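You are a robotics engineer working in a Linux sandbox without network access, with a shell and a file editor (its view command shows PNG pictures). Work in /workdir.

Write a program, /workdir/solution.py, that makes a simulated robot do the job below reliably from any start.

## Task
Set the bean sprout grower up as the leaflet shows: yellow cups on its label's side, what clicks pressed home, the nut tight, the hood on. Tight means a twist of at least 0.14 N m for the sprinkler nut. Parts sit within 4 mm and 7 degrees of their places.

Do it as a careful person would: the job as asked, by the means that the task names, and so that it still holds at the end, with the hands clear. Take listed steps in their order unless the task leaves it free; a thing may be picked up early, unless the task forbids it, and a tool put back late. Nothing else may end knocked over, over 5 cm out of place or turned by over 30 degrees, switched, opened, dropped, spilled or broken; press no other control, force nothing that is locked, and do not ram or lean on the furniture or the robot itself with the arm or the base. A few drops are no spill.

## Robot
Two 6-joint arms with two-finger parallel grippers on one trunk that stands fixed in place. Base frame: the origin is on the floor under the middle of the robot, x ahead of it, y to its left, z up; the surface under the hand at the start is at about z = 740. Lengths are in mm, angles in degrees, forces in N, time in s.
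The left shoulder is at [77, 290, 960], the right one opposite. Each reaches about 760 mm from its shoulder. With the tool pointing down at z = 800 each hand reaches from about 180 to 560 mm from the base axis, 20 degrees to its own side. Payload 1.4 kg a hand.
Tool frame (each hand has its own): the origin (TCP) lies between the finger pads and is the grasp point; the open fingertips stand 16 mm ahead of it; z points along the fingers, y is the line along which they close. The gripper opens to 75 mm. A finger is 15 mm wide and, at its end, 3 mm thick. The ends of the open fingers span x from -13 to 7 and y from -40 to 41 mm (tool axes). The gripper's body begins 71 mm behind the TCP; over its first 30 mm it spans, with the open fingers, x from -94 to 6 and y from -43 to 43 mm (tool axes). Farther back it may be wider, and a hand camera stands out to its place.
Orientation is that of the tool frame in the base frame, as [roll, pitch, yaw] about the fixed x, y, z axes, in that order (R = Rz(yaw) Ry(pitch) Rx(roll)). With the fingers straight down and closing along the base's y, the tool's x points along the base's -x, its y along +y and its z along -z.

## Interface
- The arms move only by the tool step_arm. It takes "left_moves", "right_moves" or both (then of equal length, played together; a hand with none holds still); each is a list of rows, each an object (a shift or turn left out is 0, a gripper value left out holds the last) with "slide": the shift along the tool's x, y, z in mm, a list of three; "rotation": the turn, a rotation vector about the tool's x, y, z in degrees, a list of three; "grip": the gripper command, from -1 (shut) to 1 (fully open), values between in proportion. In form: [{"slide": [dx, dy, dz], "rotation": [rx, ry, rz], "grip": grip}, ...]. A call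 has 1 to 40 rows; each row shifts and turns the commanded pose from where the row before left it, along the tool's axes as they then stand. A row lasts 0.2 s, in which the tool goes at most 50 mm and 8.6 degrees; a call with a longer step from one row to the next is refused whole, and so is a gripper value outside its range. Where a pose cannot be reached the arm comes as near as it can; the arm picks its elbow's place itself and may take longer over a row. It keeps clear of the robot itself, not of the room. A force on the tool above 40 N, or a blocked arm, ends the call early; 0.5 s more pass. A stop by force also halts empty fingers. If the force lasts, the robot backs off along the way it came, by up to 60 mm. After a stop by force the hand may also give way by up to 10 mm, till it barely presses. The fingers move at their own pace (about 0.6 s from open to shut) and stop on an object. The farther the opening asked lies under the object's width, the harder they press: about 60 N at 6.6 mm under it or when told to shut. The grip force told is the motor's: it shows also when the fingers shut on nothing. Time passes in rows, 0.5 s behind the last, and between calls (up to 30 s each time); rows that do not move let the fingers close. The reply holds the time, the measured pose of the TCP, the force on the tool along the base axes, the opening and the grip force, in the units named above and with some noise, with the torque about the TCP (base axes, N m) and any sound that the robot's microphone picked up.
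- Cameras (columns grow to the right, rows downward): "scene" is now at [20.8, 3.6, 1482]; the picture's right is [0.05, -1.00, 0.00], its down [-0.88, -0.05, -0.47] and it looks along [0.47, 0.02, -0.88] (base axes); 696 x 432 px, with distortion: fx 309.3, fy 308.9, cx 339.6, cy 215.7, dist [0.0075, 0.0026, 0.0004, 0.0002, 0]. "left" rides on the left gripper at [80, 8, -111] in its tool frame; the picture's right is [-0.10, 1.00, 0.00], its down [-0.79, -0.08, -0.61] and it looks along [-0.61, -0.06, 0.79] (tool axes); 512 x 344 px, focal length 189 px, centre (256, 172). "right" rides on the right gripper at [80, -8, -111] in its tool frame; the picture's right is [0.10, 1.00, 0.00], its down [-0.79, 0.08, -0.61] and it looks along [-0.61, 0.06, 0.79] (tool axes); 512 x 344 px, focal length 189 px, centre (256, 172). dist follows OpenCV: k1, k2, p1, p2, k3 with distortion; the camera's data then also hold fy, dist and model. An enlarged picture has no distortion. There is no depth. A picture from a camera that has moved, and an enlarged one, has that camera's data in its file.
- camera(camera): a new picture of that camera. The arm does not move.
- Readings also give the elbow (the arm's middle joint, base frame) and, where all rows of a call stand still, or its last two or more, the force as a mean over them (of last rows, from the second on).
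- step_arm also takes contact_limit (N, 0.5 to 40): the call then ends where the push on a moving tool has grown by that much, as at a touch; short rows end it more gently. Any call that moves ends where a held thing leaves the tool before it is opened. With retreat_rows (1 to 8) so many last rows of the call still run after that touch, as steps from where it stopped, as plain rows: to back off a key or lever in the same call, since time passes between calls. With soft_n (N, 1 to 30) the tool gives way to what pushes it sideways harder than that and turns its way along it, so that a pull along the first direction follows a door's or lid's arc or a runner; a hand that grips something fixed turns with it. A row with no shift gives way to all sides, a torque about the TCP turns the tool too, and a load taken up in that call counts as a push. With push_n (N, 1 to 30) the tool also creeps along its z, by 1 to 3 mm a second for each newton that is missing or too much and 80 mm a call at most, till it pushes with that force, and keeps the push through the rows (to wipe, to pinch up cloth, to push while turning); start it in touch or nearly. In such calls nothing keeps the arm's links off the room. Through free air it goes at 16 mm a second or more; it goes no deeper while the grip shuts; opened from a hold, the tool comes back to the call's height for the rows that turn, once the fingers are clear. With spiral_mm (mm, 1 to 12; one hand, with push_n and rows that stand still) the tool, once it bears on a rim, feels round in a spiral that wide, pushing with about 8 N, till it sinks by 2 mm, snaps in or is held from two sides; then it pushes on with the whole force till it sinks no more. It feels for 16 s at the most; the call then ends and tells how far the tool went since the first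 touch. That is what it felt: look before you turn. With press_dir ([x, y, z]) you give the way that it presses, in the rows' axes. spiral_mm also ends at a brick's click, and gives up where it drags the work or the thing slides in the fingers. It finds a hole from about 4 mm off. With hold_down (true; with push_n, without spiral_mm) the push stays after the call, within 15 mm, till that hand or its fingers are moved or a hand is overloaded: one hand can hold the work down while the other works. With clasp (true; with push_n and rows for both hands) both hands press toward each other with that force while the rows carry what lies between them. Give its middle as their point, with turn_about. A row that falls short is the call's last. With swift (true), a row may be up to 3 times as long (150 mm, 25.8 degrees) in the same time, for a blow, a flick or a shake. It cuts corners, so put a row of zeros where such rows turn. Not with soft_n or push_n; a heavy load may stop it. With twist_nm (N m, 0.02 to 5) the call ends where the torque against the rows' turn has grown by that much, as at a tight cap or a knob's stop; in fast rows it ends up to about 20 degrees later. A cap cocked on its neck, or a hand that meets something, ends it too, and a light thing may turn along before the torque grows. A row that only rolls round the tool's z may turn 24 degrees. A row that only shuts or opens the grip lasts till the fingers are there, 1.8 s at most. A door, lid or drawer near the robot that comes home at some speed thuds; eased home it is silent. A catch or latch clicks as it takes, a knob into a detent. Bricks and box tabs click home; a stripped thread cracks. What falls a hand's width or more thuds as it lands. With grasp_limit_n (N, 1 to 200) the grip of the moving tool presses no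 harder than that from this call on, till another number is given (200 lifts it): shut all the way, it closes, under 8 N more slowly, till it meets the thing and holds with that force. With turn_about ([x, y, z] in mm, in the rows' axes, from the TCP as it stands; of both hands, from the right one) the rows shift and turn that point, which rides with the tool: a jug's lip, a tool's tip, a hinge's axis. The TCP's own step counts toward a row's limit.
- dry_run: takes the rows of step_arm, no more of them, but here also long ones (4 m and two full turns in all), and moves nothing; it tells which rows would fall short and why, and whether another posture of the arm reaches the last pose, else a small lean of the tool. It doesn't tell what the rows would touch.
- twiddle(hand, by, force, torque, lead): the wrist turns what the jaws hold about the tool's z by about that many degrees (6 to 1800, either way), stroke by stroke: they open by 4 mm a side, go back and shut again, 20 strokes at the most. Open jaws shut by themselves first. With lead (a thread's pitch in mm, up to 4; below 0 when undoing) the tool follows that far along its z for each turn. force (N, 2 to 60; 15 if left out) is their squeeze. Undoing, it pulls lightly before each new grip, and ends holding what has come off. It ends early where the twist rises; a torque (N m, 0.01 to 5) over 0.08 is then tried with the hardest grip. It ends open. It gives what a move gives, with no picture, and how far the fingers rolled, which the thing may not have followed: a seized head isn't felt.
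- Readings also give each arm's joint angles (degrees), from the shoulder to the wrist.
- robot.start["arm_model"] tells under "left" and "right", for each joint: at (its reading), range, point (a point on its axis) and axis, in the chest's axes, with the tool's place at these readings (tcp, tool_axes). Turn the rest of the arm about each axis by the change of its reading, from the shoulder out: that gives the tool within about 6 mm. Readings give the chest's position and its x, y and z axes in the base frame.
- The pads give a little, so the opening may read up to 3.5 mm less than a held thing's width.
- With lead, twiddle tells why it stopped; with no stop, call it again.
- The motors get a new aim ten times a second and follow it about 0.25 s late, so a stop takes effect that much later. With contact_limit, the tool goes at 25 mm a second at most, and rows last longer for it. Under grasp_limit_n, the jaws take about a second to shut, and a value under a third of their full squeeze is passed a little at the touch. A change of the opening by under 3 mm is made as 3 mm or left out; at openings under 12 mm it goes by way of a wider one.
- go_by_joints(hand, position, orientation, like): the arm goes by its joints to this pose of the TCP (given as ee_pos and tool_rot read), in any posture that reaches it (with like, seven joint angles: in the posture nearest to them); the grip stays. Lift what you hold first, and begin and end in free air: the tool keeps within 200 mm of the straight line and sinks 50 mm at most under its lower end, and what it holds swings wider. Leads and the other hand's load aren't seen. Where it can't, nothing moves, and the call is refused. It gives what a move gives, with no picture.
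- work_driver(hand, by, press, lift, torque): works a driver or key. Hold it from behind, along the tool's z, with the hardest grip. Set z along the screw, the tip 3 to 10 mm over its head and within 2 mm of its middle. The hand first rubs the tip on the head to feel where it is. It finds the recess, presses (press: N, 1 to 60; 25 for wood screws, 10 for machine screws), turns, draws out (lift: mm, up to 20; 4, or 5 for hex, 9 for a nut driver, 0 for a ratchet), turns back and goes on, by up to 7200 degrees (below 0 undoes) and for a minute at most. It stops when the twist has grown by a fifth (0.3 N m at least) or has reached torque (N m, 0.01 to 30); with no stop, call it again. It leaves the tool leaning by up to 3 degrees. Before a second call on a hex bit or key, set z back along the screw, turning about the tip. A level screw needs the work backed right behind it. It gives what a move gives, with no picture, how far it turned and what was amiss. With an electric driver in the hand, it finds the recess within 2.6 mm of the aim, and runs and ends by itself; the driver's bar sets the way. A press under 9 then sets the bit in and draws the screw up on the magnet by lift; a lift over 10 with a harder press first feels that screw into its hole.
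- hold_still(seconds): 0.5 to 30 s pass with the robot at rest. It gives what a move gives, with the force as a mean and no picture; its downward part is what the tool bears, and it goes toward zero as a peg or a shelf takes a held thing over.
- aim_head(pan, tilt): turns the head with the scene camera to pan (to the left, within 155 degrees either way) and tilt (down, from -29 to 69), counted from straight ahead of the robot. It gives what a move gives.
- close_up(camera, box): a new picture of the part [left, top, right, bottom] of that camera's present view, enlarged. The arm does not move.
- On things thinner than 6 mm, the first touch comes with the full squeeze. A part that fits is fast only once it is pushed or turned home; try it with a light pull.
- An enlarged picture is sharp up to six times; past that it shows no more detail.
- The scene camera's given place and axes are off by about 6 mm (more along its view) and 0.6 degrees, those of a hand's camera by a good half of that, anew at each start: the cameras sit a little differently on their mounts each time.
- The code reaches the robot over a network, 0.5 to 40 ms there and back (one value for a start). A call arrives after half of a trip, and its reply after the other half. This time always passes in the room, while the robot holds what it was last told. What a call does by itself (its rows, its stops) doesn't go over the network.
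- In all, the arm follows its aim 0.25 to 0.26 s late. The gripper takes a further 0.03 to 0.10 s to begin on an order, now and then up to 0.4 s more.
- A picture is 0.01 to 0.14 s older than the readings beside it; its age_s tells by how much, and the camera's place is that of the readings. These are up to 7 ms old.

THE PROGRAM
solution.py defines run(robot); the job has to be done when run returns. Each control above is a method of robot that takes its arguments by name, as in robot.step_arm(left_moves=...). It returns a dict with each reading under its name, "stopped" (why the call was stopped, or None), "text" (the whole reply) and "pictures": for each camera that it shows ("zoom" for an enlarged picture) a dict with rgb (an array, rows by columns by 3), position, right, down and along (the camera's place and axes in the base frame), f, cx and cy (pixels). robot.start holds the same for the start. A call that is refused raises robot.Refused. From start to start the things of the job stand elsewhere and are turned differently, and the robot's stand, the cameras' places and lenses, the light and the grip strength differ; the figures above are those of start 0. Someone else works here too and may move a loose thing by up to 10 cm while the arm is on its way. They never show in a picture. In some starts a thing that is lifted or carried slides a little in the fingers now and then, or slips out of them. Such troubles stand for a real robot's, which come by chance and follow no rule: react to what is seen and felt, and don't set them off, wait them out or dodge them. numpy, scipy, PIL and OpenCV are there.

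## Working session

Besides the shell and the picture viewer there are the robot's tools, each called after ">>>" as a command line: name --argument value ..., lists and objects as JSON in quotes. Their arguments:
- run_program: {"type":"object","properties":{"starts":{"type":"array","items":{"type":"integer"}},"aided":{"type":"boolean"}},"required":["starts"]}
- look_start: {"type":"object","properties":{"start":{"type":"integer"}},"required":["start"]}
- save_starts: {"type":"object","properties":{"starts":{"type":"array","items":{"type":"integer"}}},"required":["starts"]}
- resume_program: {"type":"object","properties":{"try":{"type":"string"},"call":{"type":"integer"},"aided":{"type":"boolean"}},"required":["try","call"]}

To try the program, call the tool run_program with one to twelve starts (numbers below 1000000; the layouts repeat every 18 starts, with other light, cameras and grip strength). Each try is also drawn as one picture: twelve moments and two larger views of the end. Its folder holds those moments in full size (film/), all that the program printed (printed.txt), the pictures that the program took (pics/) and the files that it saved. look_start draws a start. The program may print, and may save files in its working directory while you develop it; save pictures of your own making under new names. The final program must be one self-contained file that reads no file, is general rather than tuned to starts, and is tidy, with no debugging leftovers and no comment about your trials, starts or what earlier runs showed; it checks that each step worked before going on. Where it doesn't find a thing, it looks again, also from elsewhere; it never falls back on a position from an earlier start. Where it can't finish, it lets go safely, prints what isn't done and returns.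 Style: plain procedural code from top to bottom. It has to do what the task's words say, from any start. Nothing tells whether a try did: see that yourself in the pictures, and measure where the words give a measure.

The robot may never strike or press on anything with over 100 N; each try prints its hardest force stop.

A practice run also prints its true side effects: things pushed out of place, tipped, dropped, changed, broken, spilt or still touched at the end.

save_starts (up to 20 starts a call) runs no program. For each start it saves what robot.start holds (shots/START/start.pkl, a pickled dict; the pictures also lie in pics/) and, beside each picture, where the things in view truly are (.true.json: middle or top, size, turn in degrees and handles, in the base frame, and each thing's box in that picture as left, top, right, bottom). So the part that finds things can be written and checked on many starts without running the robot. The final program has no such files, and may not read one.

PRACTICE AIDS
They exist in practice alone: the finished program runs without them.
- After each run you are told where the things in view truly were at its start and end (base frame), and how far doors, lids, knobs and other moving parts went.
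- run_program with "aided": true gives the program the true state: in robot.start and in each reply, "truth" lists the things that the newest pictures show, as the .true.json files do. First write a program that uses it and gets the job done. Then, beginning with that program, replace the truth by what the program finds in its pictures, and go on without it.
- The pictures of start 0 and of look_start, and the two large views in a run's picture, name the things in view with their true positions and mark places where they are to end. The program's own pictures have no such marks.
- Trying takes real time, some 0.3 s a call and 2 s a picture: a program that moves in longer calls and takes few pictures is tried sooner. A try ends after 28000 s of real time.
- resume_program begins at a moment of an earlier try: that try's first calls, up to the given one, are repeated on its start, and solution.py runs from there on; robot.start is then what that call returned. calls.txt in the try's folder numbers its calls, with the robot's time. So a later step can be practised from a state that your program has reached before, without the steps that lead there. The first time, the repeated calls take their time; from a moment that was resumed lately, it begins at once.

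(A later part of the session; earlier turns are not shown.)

```bash
cd /workdir; ls; wc -l src/*; cat build.sh; cat src/7_job.py | sed -n 1,420p
```

```text
build.sh
dev
pics
runs
shots
solution.py
src
src_v1
src_v2
src_v3
src_v4
start0
  121 src/1_kin.py
  248 src/2_vis.py
  123 src/3_parts.py
  297 src/4_arm.py
  145 src/5_look.py
  351 src/6_survey.py
  677 src/7_job.py
 1962 total
#!/bin/sh
# usage: build.sh [extra python appended]
cd /workdir
cat src/1_kin.py src/2_vis.py src/3_parts.py src/4_arm.py src/5_look.py src/6_survey.py src/7_job.py dev/hooks.py > solution.py
echo "STOP = ${STOP:-99}" >> solution.py
for f in "$@"; do cat $f >> solution.py; done
python3 -c "import solution"
if [ -n "$STATE" ]; then echo "STATE = '$(base64 -w0 $STATE)'" >> solution.py; fi

# ---------------------------------------------------------------- choosing a grip

LEANS = np.arange(-35, 56, 5)
LIGHT = 6           # N: a squeeze that gives way before the riser does
SPARE = 14          # how much wider than a part the fingers open
HOOD_RISE = 128     # how high over its seat the hood is carried, to clear the nut


def grip_pose(kind, yaw, lean, raised=0):
    """The tool's pose in the part's frame, with the lowest corner of the fingertips at the part's tip height."""
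    part, lean = PARTS[kind], np.asarray(lean, float)
    c, s = np.cos(np.radians(lean)), np.sin(np.radians(lean))
    height = part['tips'] + raised + np.max([(z - 9) * c + x * s for x, z in ((4.2, 16), (6, 11), (-7, 16), (-22, -4))], 0)
    at = np.stack([part['out'] + 0 * height, 0 * height, height], -1)
    return frame(R=turn(2, yaw)) @ tool_pose(at, 0, lean) @ frame(-PADS)


def awkwardness(arm, poses, lift, width, things, screening=()):
    """How ill each tool pose suits, with the way back along the fingers and a lift (inf: it cannot be done).

    The screening things should not stand between the camera and the pads. Poses that were tried in vain suit less."""
    ways = [poses, poses @ frame([0, 0, -40]), shifted(poses, lift * UP)]
    q, room = joints(arm, np.array(ways))
    q, room = q[0], room.min(0)
    cost = 0.3 * np.maximum(16 - room, 0) ** 2 + 80 * np.maximum(2 - room, 0) + (q[..., 4] / 14) ** 2 + (q[..., 5] / 35) ** 2
    for T in arm['tried']:
        cost += 50 * np.exp(-np.square((poses - T) / [0.5, 0.5, 0.5, 60]).sum((-1, -2)))
    cost = np.where(room > -3, cost + np.maximum(-SIDE[arm['hand']] * q[..., 0] - 45, 0) ** 2 / 20, np.inf)
    able = np.isfinite(cost)
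    if able.any():
        gap = np.min([clearance(arm, T[able], hand_balls(arm['hand'], width), things) for T in ways], 0)
        lines_of_sight = np.concatenate([np.linspace([*PADS, 20], [80, 0, z, 0], 12) for z in (-111, -151)])
        sight_gap = gaps(poses[able], lines_of_sight, named('robot') + [t for t in screening if t['kind'] not in ('table', 'board')])
        trouble = (np.maximum(12 - gap, 0) ** 2).sum(1) + (np.clip(-sight_gap, 0, 20) ** 2).sum(1)
        cost[able] += np.where((gap.min(1) > 0.3) & (sight_gap[:, 0] > 0), trouble, np.inf)
    return cost


def choose_grip(arm, thing, seat, rise):
    """The best grip for taking a thing to its seat: its cost, the grip, and the seat turned to suit the arm."""
    part = PARTS[thing['kind']]
    yaws = np.arange(0, 360, 6 if part['facets'] == 36 else 5)
    off_its_peg = thing['kind'] == 'cross' and thing['pose'][2, 3] < BOARD + 4
    grips = grip_pose(thing['kind'], yaws, LEANS[:, None], 2.5 * off_its_peg)
    others, width = in_the_way(arm, thing), part['width'] + SPARE
    take = awkwardness(arm, thing['pose'] @ grips, part['free'] + 8, width, others + [thing], others)
    take[:, yaws % part['facets'] != 0] = np.inf
    put = awkwardness(arm, seat @ grips, rise, width, others + [dict(thing, pose=seat)])
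    take[LEANS > max(45, LEANS[(put < put.min() + 150).any(1).argmax()] + 5)] = np.inf      # better to move the part nearer first
    same = (yaws[:, None] - yaws) % part['repeat'] == 0
    cost = np.where(same, take[:, :, None] + put[:, None], np.inf) + (((LEANS - 22) / 5) ** 2)[:, None, None]
    lean, at_take, at_put = np.unravel_index(cost.argmin(), cost.shape)
    if thing['kind'] != 'weight' and np.isfinite(cost.min()): note('grip', arm['hand'], thing['name'], 'lean', LEANS[lean], 'yaw', yaws[at_take], yaws[at_put], 'cost %.0f %.0f %.0f' % (cost.min(), take[lean, at_take], put[lean, at_put]))  #D
    return cost.min(), grips[lean, at_take], yaws[at_put] - yaws[at_take]


# ---------------------------------------------------------------- taking and fitting a part

def take(arm, thing, grip):
    """Grip a part and lift it. Gives False where it is not as expected, so that a new plan is needed."""
    part, shape = PARTS[thing['kind']], SHAPES[thing['kind']]
    width, slant = min(part['width'] + SPARE, 75), 1 if tilt(thing['pose']) < 1 else 4
    park_others(arm)
    travel(arm, thing['pose'] @ grip @ frame([0, 0, -40]), width)
    doubt = [3, 3, 4 if thing['kind'] == 'cross' or slant > 1 else 1.5, slant, slant, 2]
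    T = sight(arm, hand_view(arm, outline(thing), 22), shape, thing['pose'], doubt, screens(arm, thing), 0.42, 35)
    arm['tried'].append(thing['pose'] @ grip)
    if T is None:       # it may have been moved, or stand on something
        thing['pose'] = sight(arm, hand_view(arm, outline(thing), 50), shape, thing['pose'], [14, 14, 14, 4, 4, 14], screens(arm, thing), 0.6, 12)
        if thing['pose'] is None:
            forget(thing)
        return False
    thing['pose'] = T
    if joints(arm, T @ grip)[1] < -4 or clearance(arm, (T @ grip)[None], hand_balls(arm['hand'], width), [])[0, -1] < -2:
        return False
    settle(arm, T @ grip @ frame([0, 0, -6]), 4)
    view = hand_view(arm, outline(thing), 6)
    T, score, _ = locate(view, shape, [thing['pose']], 5, [1.5, 1.5, 1.5, 0.5, 0.5, 0.7], screens(arm, thing), 1)
    show('near', view, [(shape, T)], screens(arm, thing), score, (inv(thing['pose']) @ T)[:3, 3], (inv(T @ grip) @ tool(arm))[:3, 3])  #D
    if score < 0.3:
        raise Trouble('the %s is not between the fingers' % thing['name'])
    thing['pose'] = T
    settle(arm, T @ grip)
    set_fingers(arm, 0, part['squeeze'])
    note('width', arm['width'])  #D
    if not part['width'] - 8 < arm['width'] < part['width'] + 2.5:
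        set_fingers(arm, width)
        raise Trouble('the fingers did not close on the %s' % thing['name'])
    seen = inv(tool(arm)) @ thing['pose']
    pads = apply(seen, grip[:3, 3] + 9 * grip[:3, 2])
    square_on = rotmat(np.degrees(np.cross(seen[:3, :3] @ grip[:3, 1] if part['facets'] > 5 else
                                           unit(np.array([0, 1, 0]) - seen[:3, 2] * seen[1, 2]), [0, 1, 0])))
    arm['held'], arm['grip'], arm['taken'] = thing, inv(frame(pads * [1, 0, 1], square_on) @ frame(-pads) @ seen), tool(arm)
    straight(arm, shifted(tool(arm), (part['free'] + 8) * (T[:3, 2] if tilt(T) < 8 else UP)), 8)
    check_load(arm)
    return True


def let_go(arm):
    thing = arm['held']
    thing['pose'] = tool(arm) @ inv(arm['grip'])
    arm['held'] = None
    set_fingers(arm, min(PARTS[thing['kind']]['width'] + SPARE, 75))
    straight(arm, tool(arm) @ frame([0, 0, -40]))


def put_down(arm, T):
    """Lower the tool to a pose at which what it holds stands on something, and let go."""
    travel(arm, shifted(T, (PARTS[arm['held']['kind']]['free'] + 12) * UP))
    straight(arm, shifted(T, -5 * UP), 5, free=False)
    press(arm, 0)
    let_go(arm)


def free_spots(thing):
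    """Places on the board or the table with room for a part and the fingers."""
    view, board, radius = SCENE['lens'], THINGS['board'], np.linalg.norm(part_balls(thing['kind'])[:, :2], axis=1).max()
    spots = lattice(range(240, 640, 30), range(-600, 601, 30), BOARD)
    inside = ([170, 410] - np.abs(apply(inv(board['pose']), spots)[:, :2])).min(1)
    spots[inside < 0, 2] = TABLE
    others = [t for t in THINGS.values() if t is not thing and t['kind'] not in ('table', 'board')]
    room = gaps(frame(spots + 8 * UP), np.zeros((1, 4)), others).min(1)
    plain = sample(view, painted(view, 'ground'), spots[:, None] + ring(radius + 20, 0, 16))[0].mean(1) > 0.85
    good = plain & (np.abs(inside) > radius + 12) & (room > radius + 20)
    return spots[good], np.maximum(radius + 50 - room[good], 0) + np.maximum(radius + 35 - np.abs(inside[good]), 0)


def choose_move(arm, thing):
    """The best way to stand a part up within easy reach, or else to lay it down on the way there: cost, grip, tool pose."""
    part, (spots, cramped) = PARTS[thing['kind']], free_spots(thing)
    out = (spots - shoulder(arm['hand']))[:, :2]
    cramped = cramped + (np.maximum(np.abs(np.linalg.norm(out, axis=1) - 330) - 50, 0) / 10) ** 2
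    near = np.argsort(cramped)[:36]
    yaws, leans, width = np.arange(0, 360, part['facets']), np.arange(-180, 180, 5), min(part['width'] + SPARE, 75)
    slants = {s: s * s / 10 for s in ((0,) if thing['kind'] == 'riser' else (-20, -10, 0, 10, 20))}
    if tilt(thing['pose']) > 45:
        slants.update({side * s: (300 if tilt(thing['pose']) < 135 else 100) + (s - 90) ** 2 / 10 for s in (80, 90, 100, 110) for side in (1, -1)})
    headings = np.degrees(np.arctan2(out[near, 1], out[near, 0])) + np.array([-40, 0, 40])[:, None]
    others, balls, best = in_the_way(arm, thing), part_balls(thing['kind']), (np.inf, None, None)
    for depth in (9, 12):
        grips = frame(R=turn(2, yaws)) @ tool_pose([part['out'], 0, part['waist']], 0, leans[:, None]) @ frame([0, 0, -depth])
        poses, take_cost = thing['pose'] @ grips, np.full(grips.shape[:2], np.inf)
        sensible = (poses[..., 2, 2] < -0.5) & (np.abs(poses[..., 2, 1]) < 0.4)
        take_cost[sensible] = awkwardness(arm, poses[sensible], part['free'] + 8, width, others + [thing], others) + 5 * (depth - 9)
        for lean, costs, row in zip(leans, take_cost, grips):
            for slant, penalty in slants.items():
                lean_down = (lean - slant + 180) % 360 - 180
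                if costs.min() + penalty < best[0] and -45 <= lean_down <= 60 and len(near):
                    held = tool_pose([0, 0, 0], 0, lean_down) @ inv(row[costs.argmin()])
                    offset = apply(held, [0, 0, half_height(thing['kind'])]) * [1, 1, 0] + (apply(held, balls[:, :3])[:, 2].min() - 2) * UP
                    downs = frame(spots[near], turn(2, headings)) @ tool_pose(-offset, 0, lean_down)
                    cost = costs.min() + penalty + cramped[near] + awkwardness(arm, downs, 25, width, others)
                    if abs(slant) > 45:     # the grip that will stand it up has to be possible there, too
                        next_grip = tool_pose([0, 0, part['width'] / 2 + 3], 0, -30 if slant > 0 else 40) @ frame([0, 0, -12])
                        cost += awkwardness(arm, frame(spots[near], turn(2, headings)) @ next_grip, 25, width, others)
                    if cost.min() < best[0]:
                        best = cost.min(), row[costs.argmin()], downs.reshape(-1, 4, 4)[cost.argmin()]
                        DEV['move'] = (lean, slant, lean_down, depth, costs.min())  #D
    note('move', arm['hand'], thing['name'], '%.0f' % best[0], DEV.pop('move', None), None if best[2] is None else best[2][:3, 3])  #D
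    return best


def restage(things):
    """Move one of some parts that no single grip takes to the seat."""
    plans = [(*choose_move(arm, thing), arm, thing) for thing in things for arm in ARMS.values()]
    cost, grip, down, arm, thing = min(plans, key=lambda plan: plan[0])
    if not np.isfinite(cost):
        raise Trouble('no hand can take the %s' % thing['name'])
    if take(arm, thing, grip):
        goal = down @ inv(grip) @ arm['grip']
        put_down(arm, frame(goal[:3, 3], down[:3, :3]))
        forget(thing)


def landing(arm, tip, height):
    """The joints and the place of a point on the tool, once the shoulder alone has lowered it to a height."""
    q = arm['q'].copy()
    for _ in range(3):
        point = apply(tool(arm, q), tip)
        q[1] += (height - point[2]) / rates(arm, point, q)[2, 1]
    return q, point


def line_up(arm, mouth, play, tries=12):
    """Trim the wrist until lowering the shoulder would bring the part's foot onto the mouth."""
    tip = inv(arm['grip'])[:3, 3]
    for _ in range(tries):
        q, point = landing(arm, tip, mouth[2])
        miss = (mouth - point)[:2]
        note('line', miss, 'gap %.1f' % (apply(tool(arm), tip)[2] - mouth[2]))  #D
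        if np.linalg.norm(miss) < play:
            return
        J = rates(arm, point, q)
        J = J[:2] - np.outer(J[:2, 1], J[2] / J[2, 1])
        step = np.zeros(6)
        step[[3, 4]] = np.linalg.solve(J[:, [3, 4]], miss)
        if abs(step[4]) < 0.3:
            step[4], step[[3, 5]] = 0, np.linalg.solve(J[:, [3, 5]], miss)
        nudge(arm, np.clip(step, -2, 2) * (np.abs(step) * np.linalg.norm(J, axis=0) > 0.55 * play))


def poise(arm, seat, height, drop):
    """Bring the part to where the shoulder alone lowers it, by drop mm, to this height over its seat."""
    over = seat @ frame([0, 0, height])
    q = joints(arm, over @ arm['grip'])[0]
    q[1] += drop / rates(arm, over[:3, 3], q)[2, 1]
    straight(arm, tool(arm, q), 8)


def lower(arm, height):
    """Lower the part's foot to a height by the shoulder alone, so that the other joints' friction holds them."""
    ahead = lag(arm, arm['q'])
    aim = landing(arm, inv(arm['grip'])[:3, 3], height)[0] + ahead + np.eye(6)[1] * arm['band']
    send(arm, list(np.linspace(arm['q'] + ahead, aim, 5)) + [aim])


def height_over(arm, seat):
    return (inv(seat) @ tool(arm) @ inv(arm['grip']))[2, 3]


def look_at_work(arm, base):
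    """Find the base and the held part afresh. The deck is found together with the riser that stands in it."""
    group = [base] + [t for t in fitted() if (base['kind'], t['kind']) == ('deck', 'riser')]
    wide, near = sight_grower(arm, outline(base), 10), check_load(arm)
    shape, blockers, doubt = shape_of(group), screens(arm, *group), [1, 1, 0.5, 0.3, 0.3, 0.5]
    T = locate(wide, shape, [base['pose']], 3, doubt, blockers, 1, 3)[0]
    T, score, info = refine([wide, near], shape, T, doubt, blockers, (4, 3, 3, 2, 2))
    show('base', wide, [(shape, T)], blockers, score, (inv(base['pose']) @ T)[:3, 3], rotvec((inv(base['pose']) @ T)[:3, :3]), np.sqrt(np.diag(np.linalg.inv(info + 1e-2 * np.eye(6)))))  #D
    if base['kind'] in ('deck', 'cross') and score > 0.45:
        off = inv(base['pose']) @ T
        move_along(group, base['pose'] @ levelled(off, 0))
    return T


def press_home(arm, most):
    """Press what the fingers hold down, harder and harder till it clicks, and ease off."""
    for force in (3, 6, 10, 15, 20, 25, 30):
        if force <= most and not clicked():
            press(arm, force)
            note('press', force, tool(arm)[:3, 3])  #D
    press(arm, 0)


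def centre_up(arm, base, place):
    """Shift a part that has play on its seat to the middle of its place in the tank."""
    for _ in range(2):
        seat, tank = look_at_work(arm, base) @ place, THINGS['tank']['pose']
        x, y, z = apply(inv(tank), seat[:3, 3])
        seat[:3, 3] = apply(tank, [40 * round(x / 40), 40 * round(y / 40), z])
        note('centre', (inv(seat) @ arm['held']['pose'])[:3, 3], '%.1f %.1f' % (x, y))  #D
        if np.linalg.norm((inv(seat) @ arm['held']['pose'])[:2, 3]) < (1.7 if base['kind'] == 'tank' else 2.4):
            return
        poise(arm, seat, 0, 4)
        line_up(arm, seat[:3, 3], 0.8, 4)
        lower(arm, seat[2, 3] - 3)
        press(arm, 0)


def insert(arm, base, place):
    """Bring the held part into its place, which is given in the frame of the base."""
    thing = arm['held']
    kind, entry = thing['kind'], PARTS[thing['kind']]['entry']
    travel(arm, base['pose'] @ place @ frame([0, 0, entry + 22]) @ arm['grip'])
    check_load(arm)
    sight_grower(arm, outline(THINGS['tank']))
    arm['tried'].append(base['pose'] @ place @ arm['grip'])
    for farther in (0, 0, -1.2, 1.2, -2.4, 2.4):        # along the camera's view, where it judges least well
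        goal = base['pose'] @ place @ arm['grip']
        if gaps(goal[None], hand_balls(arm['hand'], arm['width']), in_the_way(arm)).min() < -1.5:
            raise Trouble('the %s has slid too far in the fingers' % thing['name'])
        listen_anew()
        poise(arm, base['pose'] @ place, entry, 6.5)
        seat = look_at_work(arm, base) @ place
        mouth = apply(seat, [0, 0, entry])
        line_up(arm, mouth + farther * unit((mouth - (tool(arm) @ arm['mount'])[:3, 3]) * [1, 1, 0]), PARTS[kind]['play'])
        lower(arm, mouth[2] - 9)
        where(arm, seat, 'lowered')  #D
        if height_over(arm, seat) > entry - 4:
            press_home(arm, 3)
            where(arm, seat, 'pushed')  #D
        if height_over(arm, seat) > entry - 3 and not clicked() and kind != 'nut':
            feel_in(arm)
            where(arm, seat, 'felt')  #D
        if height_over(arm, seat) > entry - 3 and not clicked():
            continue
        if kind in ('cup', 'cross'):
            set_fingers(arm, 0, LIGHT)
        if not clicked() and (kind in CLICKING or height_over(arm, seat) > 4):
            straight(arm, seat @ frame([0, 0, -2]) @ arm['grip'], 6, free=False)
            where(arm, seat, 'down')  #D
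        if height_over(arm, seat) > 6 and not clicked() and kind not in ('cup', 'cross', 'nut'):
            feel_in(arm)
            where(arm, seat, 'felt')  #D
        press_home(arm, 30 if kind in CLICKING else 3)
        where(arm, seat, 'eased')  #D
        if clicked() if kind in CLICKING else height_over(arm, seat) < (entry - 6 if kind == 'cross' else 4):      # the cross slides on by itself
            if kind in ('deck', 'cup', 'weight'):
                centre_up(arm, base, place)
            seen_bias(arm, base, place)  #D
            return
        set_fingers(arm, 0, PARTS[kind]['squeeze'])
    raise Trouble('the %s does not go in' % thing['name'])


def seated(view, kind, seat, blockers, reach=6):
    """The pose of a part, if the view shows it on its seat."""
    depths, yaws = ((0, -4, -8), (0, 9, 18, 27)) if kind == 'nut' else ((0,), (0,))
    guesses = [seat @ frame([0, 0, z], turn(2, yaw)) for z in depths for yaw in yaws]
    T, score, _ = locate(view, SHAPES[kind], guesses, reach, [2, 2, 3, 1.5, 1.5, 3], blockers)
    off = inv(seat) @ T
    heights = apply(off, ring(SOLIDS[kind][0][4], 0, 8))[:, 2]
    show('placed', view, [(SHAPES[kind], T)], blockers, score, off[:3, 3], rotvec(off[:3, :3]))  #D
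    if score > 0.38 and np.linalg.norm(off[:2, 3]) < 7 and heights.max() < 4.5 and heights.min() > min(depths) - 6:
        yaw = heading(off) if kind in ('deck', 'cross', 'nut', 'hood') else 0
        return seat @ frame(off[:3, 3] * [kind != 'riser', kind != 'riser', kind == 'nut'], turn(2, yaw))


def share_out(loose, seats):
    """The plan for the first seat, where the loose parts are shared out among the seats as suits the arms best."""
    rise = HOOD_RISE if loose[0]['kind'] == 'hood' else PARTS[loose[0]['kind']]['entry'] + 22
    plans = [[min(((*choose_grip(arm, thing, seat, rise), arm, thing) for arm in ARMS.values()), key=lambda plan: plan[0])
              for thing in loose] for seat in seats[:len(loose)]]
    costs = [[min(plan[0], 1500 - 100 * k) for plan in row] for k, row in enumerate(plans)]
    return plans[0][linear_sum_assignment(costs)[1][0]]


def fit(name, places):
    """Take a loose part of this name to the first of some places, each a base and a pose in its frame.

    Gives the part, or None if it is not there yet."""
    kind, loose, (base, place) = name.split()[-1], [t for t in named(name) if not t['fitted']], places[0]
    if not loose:
        raise Trouble('no %s is found' % name)
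    cost, grip, yaw, arm, thing = share_out(loose, [each['pose'] @ at for each, at in places])
    note('plan', arm['hand'], name, 'cost %.0f' % cost, 'lean %.0f' % np.degrees(np.arccos(-grip[2, 2])), thing['pose'][:3, 3])  #D
    if not np.isfinite(cost):
        return restage(loose)
    if not take(arm, thing, grip):
        return None
    SCENE['may be seated'] = True
    if kind == 'hood':
        cover(arm, base['pose'] @ place @ frame(R=turn(2, yaw)))
        let_go(arm)
        view, blockers = grower_view(np.concatenate([hand_faces(arm), faces_of([thing])])), hand_faces(arm)
    else:
        insert(arm, base, place @ frame(R=turn(2, yaw)))
        let_go(arm)
        view = hand_view(arm, outline(thing), 25)
        view['pose'] = sight_grower(arm, outline(THINGS['tank']))['pose']
        blockers = np.zeros((0, 3, 3))
    T = seated(view, kind, base['pose'] @ place, np.concatenate([blockers, screens(arm, thing)]))
    if T is None:
        raise Trouble('the %s does not sit right' % name)
    thing.update(pose=T, fitted=True)
    return thing


# ---------------------------------------------------------------- the nut

NUT_OPEN, PITCH = 42, 1.25


def choose_stroke():
    """The arm, the lean, the first heading and the length of the best stroke for turning the nut."""
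    yaws, leans, options = np.arange(-180, 180, 3), np.arange(20, 51, 5), []
    things = [t for t in THINGS.values() if t['kind'] not in ('nut', 'cross', 'riser')]
    for arm in ARMS.values():
        for lean in leans:
            poses = frame(THINGS['nut']['pose'][:3, 3]) @ grip_pose('nut', yaws, lean + 0 * yaws)
            able = (joints(arm, poses)[1] > 5) & (gaps(poses, hand_balls(arm['hand'], NUT_OPEN), things).min(1) > 5)
            for span in np.split(yaws[able], np.flatnonzero(np.diff(yaws[able]) > 3) + 1):
                if len(span) > 14:
                    length = min(np.ptp(span), 162)
                    options.append((length - 2 * lean + 0.01 * np.ptp(span), arm, lean, span.mean() + length / 2, length))
    if not options:
        raise Trouble('no arm can turn the nut')
    return max(options, key=lambda option: option[0])[1:]


def look_at_nut(arm):
    """Find the nut and the cross afresh. Gives the gap that is left between them."""
    nut, cross = THINGS['nut'], THINGS['cross']
    view, height = hand_view(arm, outline(cross), 6), nut['pose'][2, 3] - cross['pose'][2, 3]
    N, score, _ = locate(view, SHAPES['nut'], [nut['pose'] @ frame(R=turn(2, a)) for a in (0, 9, 18, 27)], 12,
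                         [2, 2, 2, 0.3, 0.3, 6], hand_faces(arm), 4, 5)
    show('nut', view, [(SHAPES['nut'], N)], hand_faces(arm), score, (inv(nut['pose']) @ N)[:3, 3], heading(N))  #D
    nut['pose'] = N
    C, cross_score, _ = locate(view, SHAPES['cross'], N @ frame([0, 0, -height], turn(2, np.arange(0, 90, 4))), 2.5,
                               [0.1, 0.1, 2, 0.3, 0.3, 4], screens(arm, cross), 3, 5)
    shift = C[:3, 3] - cross['pose'][:3, 3]
    show('cross', view, [(SHAPES['cross'], C)], screens(arm, cross), cross_score, shift, heading(C))  #D
    if min(score, cross_score) < 0.35:
        raise Trouble('the nut and the cross are not seen on the riser')
    for thing in fitted():
        thing['pose'] = shifted(thing['pose'], shift)
    nut['pose'], cross['pose'] = (frame(T[:3, 3], turn(2, heading(T))) for T in (N, C))
    return N[2, 3] - C[2, 3] - 10


def grip_nut(arm, lean, first, squeeze):
    """Grip the nut by the flats nearest to the first heading. Gives the heading of the grip."""
    nut = THINGS['nut']['pose']
    yaw = first - (first - heading(nut)) % 36
    settle(arm, frame(nut[:3, 3] + 1.2 * UP) @ grip_pose('nut', yaw, lean))
    set_fingers(arm, 0, squeeze)
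    if not 23 < arm['width'] < 32:
        raise Trouble('the fingers did not close on the nut')
    return yaw


def swing(arm, lean, start, end, rate, above, **how):
    """Turn the hand about the nut from one heading to another, by rate degrees a row."""
    yaws = np.linspace(start, end, 2 + int(abs(end - start) / rate))[1:]
    glide(arm, joints(arm, frame(THINGS['nut']['pose'][:3, 3] + above * UP) @ grip_pose('nut', yaws, lean + 0 * yaws))[0], **how)


def reseat(arm, lean, first):
    """Press the riser, which has come out of the pump, home by the nut. Where it does not click, lift it a little first."""
    for lift in (0, 4, 0, 6, 0):
```

```bash
cd /workdir; sed -n 420,680p src/7_job.py
```

```text
    for lift in (0, 4, 0, 6, 0):
        look_at_nut(arm)
        if not popped():
            return
        grip_nut(arm, lean, first, 15)
        if lift:
            straight(arm, shifted(tool(arm), lift * UP), 3, free=False)
        else:
            press_home(arm, 25)
        set_fingers(arm, NUT_OPEN)
    if popped():
        raise Trouble('the riser has come out of the pump')


def stroke(arm, lean, first, last, most, squeeze):
    """Turn the nut on, with a light push that keeps it in the thread. Gives how far, and the twist at the end."""
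    yaw = grip_nut(arm, lean, first, squeeze)
    end = yaw if popped() else max(last, yaw - most)
    swing(arm, lean, yaw, end, 7 if squeeze == LIGHT else 2.5, 1.2, rest=0, free=False, push=2)
    twist = arm['twist']
    note('stroke %.0f by %.0f squeeze %.1f twist %.2f w %.1f' % (yaw, yaw - end, squeeze, twist, arm['width']), DEV['reply'][arm['hand'] + '_wrist_force'], 'off', (tool(arm) @ inv(grip_pose('nut', end, lean)))[:3, 3] - THINGS['nut']['pose'][:3, 3] - 1.2 * UP)  #D
    press(arm, 0)
    set_fingers(arm, NUT_OPEN)
    swing(arm, lean, end, first - 18, 7, 3)
    return yaw - end, twist


def tighten():
    """Run the nut down till it is tight; the riser then turns along, until the cross is square with the tank.

    A firm grip can lever the riser out of the pump, so it is kept for the last strokes."""
    arm, lean, first, length = choose_stroke()
    note('strokes', arm['hand'], lean, first, length)  #D
    park_others(arm)
    start = grip_pose('nut', first - 18, lean)
    travel(arm, frame(THINGS['nut']['pose'][:3, 3]) @ start @ frame([0, 0, -40]), NUT_OPEN)
    sight_grower(arm, outline(THINGS['tank']))
    straight(arm, frame(THINGS['nut']['pose'][:3, 3] + 4 * UP) @ start)
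    idle, squeeze, tight, thread, run = [], LIGHT, False, None, 0
    for _ in range(70):
        if popped():
            reseat(arm, lean, first)
        if squeeze > LIGHT:
            sight_grower(arm, outline(THINGS['tank']), 0)
        gap = look_at_nut(arm)
        thread = gap if thread is None else (2 * thread + gap) / 3
        skew = (heading(THINGS['cross']['pose']) - heading(THINGS['tank']['pose']) + 3.5) % 90 - 3.5
        truth_nut(thread, gap, skew)  #D
        if tight and skew < 3.5 and not popped():
            return straight(arm, tool(arm) @ frame([0, 0, -40]))
        if squeeze == LIGHT and (thread < 0.25 or run > 11):
            squeeze = 18
        most = skew if tight else skew + 90 * (skew < 25) if thread < 0.25 else length
        turned, twist = stroke(arm, lean, first, first - length, most, squeeze)
        thread, run = thread - PITCH * turned / 360, run + PITCH * turned / 360
        if squeeze == LIGHT:
            idle += [twist] * int(gap > 1)
        elif twist > (np.median(idle) if len(idle) > 2 else 0.1) + 0.2 and gap < 2:
            tight = True
        elif not tight:
            squeeze = min(squeeze + 4, 40)
    raise Trouble('the nut does not get tight')


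# ---------------------------------------------------------------- the hood

def grower_view(blockers):
    """A picture from the scene camera, with that camera's pose set by the grower."""
    tank = THINGS['tank']['pose']
    view = scene_view(apply(tank, np.vstack([oblong(92, 92, z) for z in (0, 190)])), 14)
    T, score, _ = locate(view, shape_of(fitted()), [tank], 14, [6, 6, 2, 0.2, 0.2, 1.5], blockers)
    show('scenetank', view, [(shape_of(fitted()), T)], blockers, score, (inv(tank) @ T)[:3, 3], rotvec((inv(tank) @ T)[:3, :3]))  #D
    if score < 0.25:
        raise Trouble('the grower is not seen')
    return dict(view, pose=tank @ inv(T) @ view['pose'])


def see_hood(arm, reach):
    """Learn from the scene camera how the held hood stands over the tank."""
    hood = arm['held']
    hood['pose'] = tool(arm) @ inv(arm['grip'])
    view = grower_view(np.concatenate([hand_faces(arm), faces_of([hood])]))
    if hood['pose'][2, 3] > BOARD + 100:
        view = dict(scene_view(outline(hood), 8 + reach), pose=view['pose'])
    blockers = np.concatenate([hand_faces(arm), faces_of(fitted())])
    draws = np.random.default_rng(0).normal(size=(8, 3)) * reach / 8
    guesses = [hood['pose']] + [hood['pose'] @ frame([0, 0, 0], rotmat(w)) for w in draws]
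    H, score, _ = locate(view, SHAPES['hood'], guesses, reach, np.array([1, 1, 1, 0.5, 0.5, 0.5]) * reach / 3, blockers)
    show('scenehood', view, [(SHAPES['hood'], H)], blockers, score, (inv(hood['pose']) @ H)[:3, 3], (inv(THINGS['tank']['pose']) @ H)[:3, 3], rotvec((inv(THINGS['tank']['pose']) @ H)[:3, :3]))  #D
    if score < 0.3:
        raise Trouble('the hood is not seen over the tank')
    hood['pose'], arm['grip'] = H, inv(H) @ tool(arm)


def misfit(thing, seat):
    """How far the corners of a thing lie from where they would on the seat: sideways, and upward."""
    corners = oblong(90, 90, 0)
    miss = apply(inv(seat) @ thing['pose'], corners) - corners
    return np.abs(miss[:, :2]).max(), miss[:, 2].max()


def cover(arm, seat):
    """Lower the hood over the grower onto the tank's shoulder."""
    hood = arm['held']
    arm['tried'].append(seat @ arm['grip'])
    travel(arm, seat @ frame([0, 0, HOOD_RISE]) @ arm['grip'], margin=30)
    see_hood(arm, 24)
    straight(arm, seat @ frame([0, 0, HOOD_RISE - 15]) @ arm['grip'], 8)
    for _ in range(4):
        for _ in range(5):
            straight(arm, seat @ frame([0, 0, 24]) @ arm['grip'], 8)
            see_hood(arm, 9)
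            note('misfit', misfit(hood, seat))  #D
            if popped():
                raise Trouble('the hood has knocked the riser out')
            if misfit(hood, seat)[0] < 2:
                break
        straight(arm, seat @ frame([0, 0, -2]) @ arm['grip'], 4, free=False)
        where(arm, seat, 'down')  #D
        if height_over(arm, seat) > 5:
            feel_in(arm)
            where(arm, seat, 'felt')  #D
        listen_anew()
        press_home(arm, 10)
        see_hood(arm, 9)
        note('misfit', misfit(hood, seat))  #D
        if max(misfit(hood, seat)) < 4:
            return
    raise Trouble('the hood does not go on')


# ---------------------------------------------------------------- the job

HOLES = {'far left': (40, 40), 'far right': (40, -40), 'near left': (-40, 40), 'near right': (-40, -40)}
# step: the part, the step whose part it sits on, and where (x runs from the label's side to the far side)
STEPS = {'drain cap': ('cap', 'tank', (0, -48, 6.5)), 'pump': ('pump', 'tank', (0, 0, 6.5)),
         'deck': ('deck', 'tank', (0, 0, 40)), 'riser': ('riser', 'deck', (0, 0, -14)),
         **{hole + ' cup': ('green cup' if x > 0 else 'yellow cup', 'deck', (x, y, -7.5)) for hole, (x, y) in HOLES.items()},
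         **{hole + ' weight': ('weight', hole + ' cup', (0, 0, 41.5)) for hole in HOLES},
         'cross': ('cross', 'deck', (0, 0, 68)), 'nut': ('nut', 'cross', (0, 0, 18)), 'hood': ('hood', 'tank', (0, 0, 36))}


def get_bearings(arm):
    """Calibrate an arm and its camera on the fingers and the tank."""
    park_others(arm)
    find_mount(arm)
    middle = apply(THINGS['tank']['pose'], [0, 0, 150])
    out = middle[:2] - shoulder(arm['hand'])[:2]
    poses = tool_pose(middle - 40 * np.r_[unit(out), 0], np.degrees(np.arctan2(out[1], out[0])), np.arange(15, 55, 3))
    travel(arm, poses[np.argmax(joints(arm, poses)[1] > 8)], margin=50)
    if arm['mount_score'] < 0.85:
        find_mount(arm)
    sight_grower(arm, outline(THINGS['tank']), 40)
    sight_grower(arm, outline(THINGS['tank']), 5)
    note('bias', arm['bias'])  #D
    arm['ready'] = True


def clear_hands():
    """Put back whatever is still held, and take both hands out of the way."""
    for arm in ARMS.values():
        order(arm, 'hold_still', seconds=0.5)
        if arm['astray']:
            relax(arm)
        thing = arm['held']
        if thing is not None and arm['width'] < PARTS[thing['kind']]['width'] - 9:
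            arm['held'] = None
            forget(thing)
        elif thing is not None and (thing['fitted'] or thing['kind'] in CLICKING and clicked()):
            let_go(arm)
        elif thing is not None:
            straight(arm, shifted(tool(arm), 15 * UP), 6, free=False)
            put_down(arm, arm['taken'])
            SCENE['may be seated'] = False
        elif arm['squeeze'] > 5:
            set_fingers(arm, arm['width'] + SPARE)
        park(arm)


def take_stock(step, done, tries):
    """Find the parts for a step afresh; the one in hand may have come to sit on its seat."""
    name, base, at = STEPS[step]
    kind, least = name.split()[-1], 0.52 - 0.01 * tries
    clear_hands()
    for thing in named(name):
        if not any(thing is other for other in done.values()):
            SCENE['may be seated'] |= thing['fitted']
            forget(thing)
    if 'tank' not in done:
        order(ARMS['left'], 'aim_head', pan=0, tilt=56)
    look_around()
    if SCENE['may be seated'] and (kind not in CLICKING or clicked()):
        view, blockers = dict(grower_view(None), grey=SCENE['lens']['grey']), faces_of(fitted())
        T = seated(view, kind, done[base]['pose'] @ frame(at), blockers)
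        if T is not None and (kind == 'hood' or standing_out(view, name, SHAPES[kind], T, blockers) > 0.15):
            add(name, T)['fitted'] = True
    survey([name] if 'tank' in done else KIT, least)
    done['tank'] = THINGS['tank']
    for arm in ARMS.values():
        if not arm['ready']:
            get_bearings(arm)
    if name in missing():
        search(name, least)
    SCENE['may be seated'] &= name in missing()


def advance(step, done):
    """Go on with a step."""
    name = STEPS[step][0]
    places = [(done[base], frame(at)) for other, (part, base, at) in STEPS.items() if part == name and other not in done]
    sitting = [t for t in named(name) if t['fitted'] and not any(t is other for other in done.values())]
    thing = sitting[0] if sitting else fit(name, places)
    if thing is not None:
        if name == 'nut':
            checkpoint('nuton', done)  #D
            tighten()
        done[step], SCENE['may be seated'] = thing, False
        listen_anew()
        for arm in ARMS.values():
            arm['tried'].clear()
        checkpoint(step, done)  #D


def run(robot):
    begin_log(robot)  #D
    SCENE['robot'], SCENE['may be seated'], done, sure = robot, False, {}, False
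    for hand in SIDE:
        ARMS[hand] = new_arm(robot, hand)
    add('robot', frame())
    add('table', frame([500, 0, TABLE]))
    sure = resume(robot, done)  #D
    left, tries = list(STEPS), dict.fromkeys(STEPS, 0)
    while left and tries[left[0]] < 12:
        step = left[0]
        note('=====', step)  #D
        try:
            if not sure or STEPS[step][0] in missing():
                take_stock(step, done, tries[step])
                report(robot)  #D
            sure = True
            advance(step, done)
        except Trouble as trouble:
            print('%s: %s' % (step, trouble))
            note('TROUBLE', trouble)  #D
            sure = False
        tries[step] += 1
        if popped() and 'hood' not in done:
            done.pop('nut', None)       # that step presses the riser home again
        left = [step for step in STEPS if step not in done]
    if left:
        print('Not done:', ', '.join(left))
    for _ in range(3):
        try:
            return clear_hands()
        except Trouble as trouble:
            print('Clearing the hands:', trouble)
```

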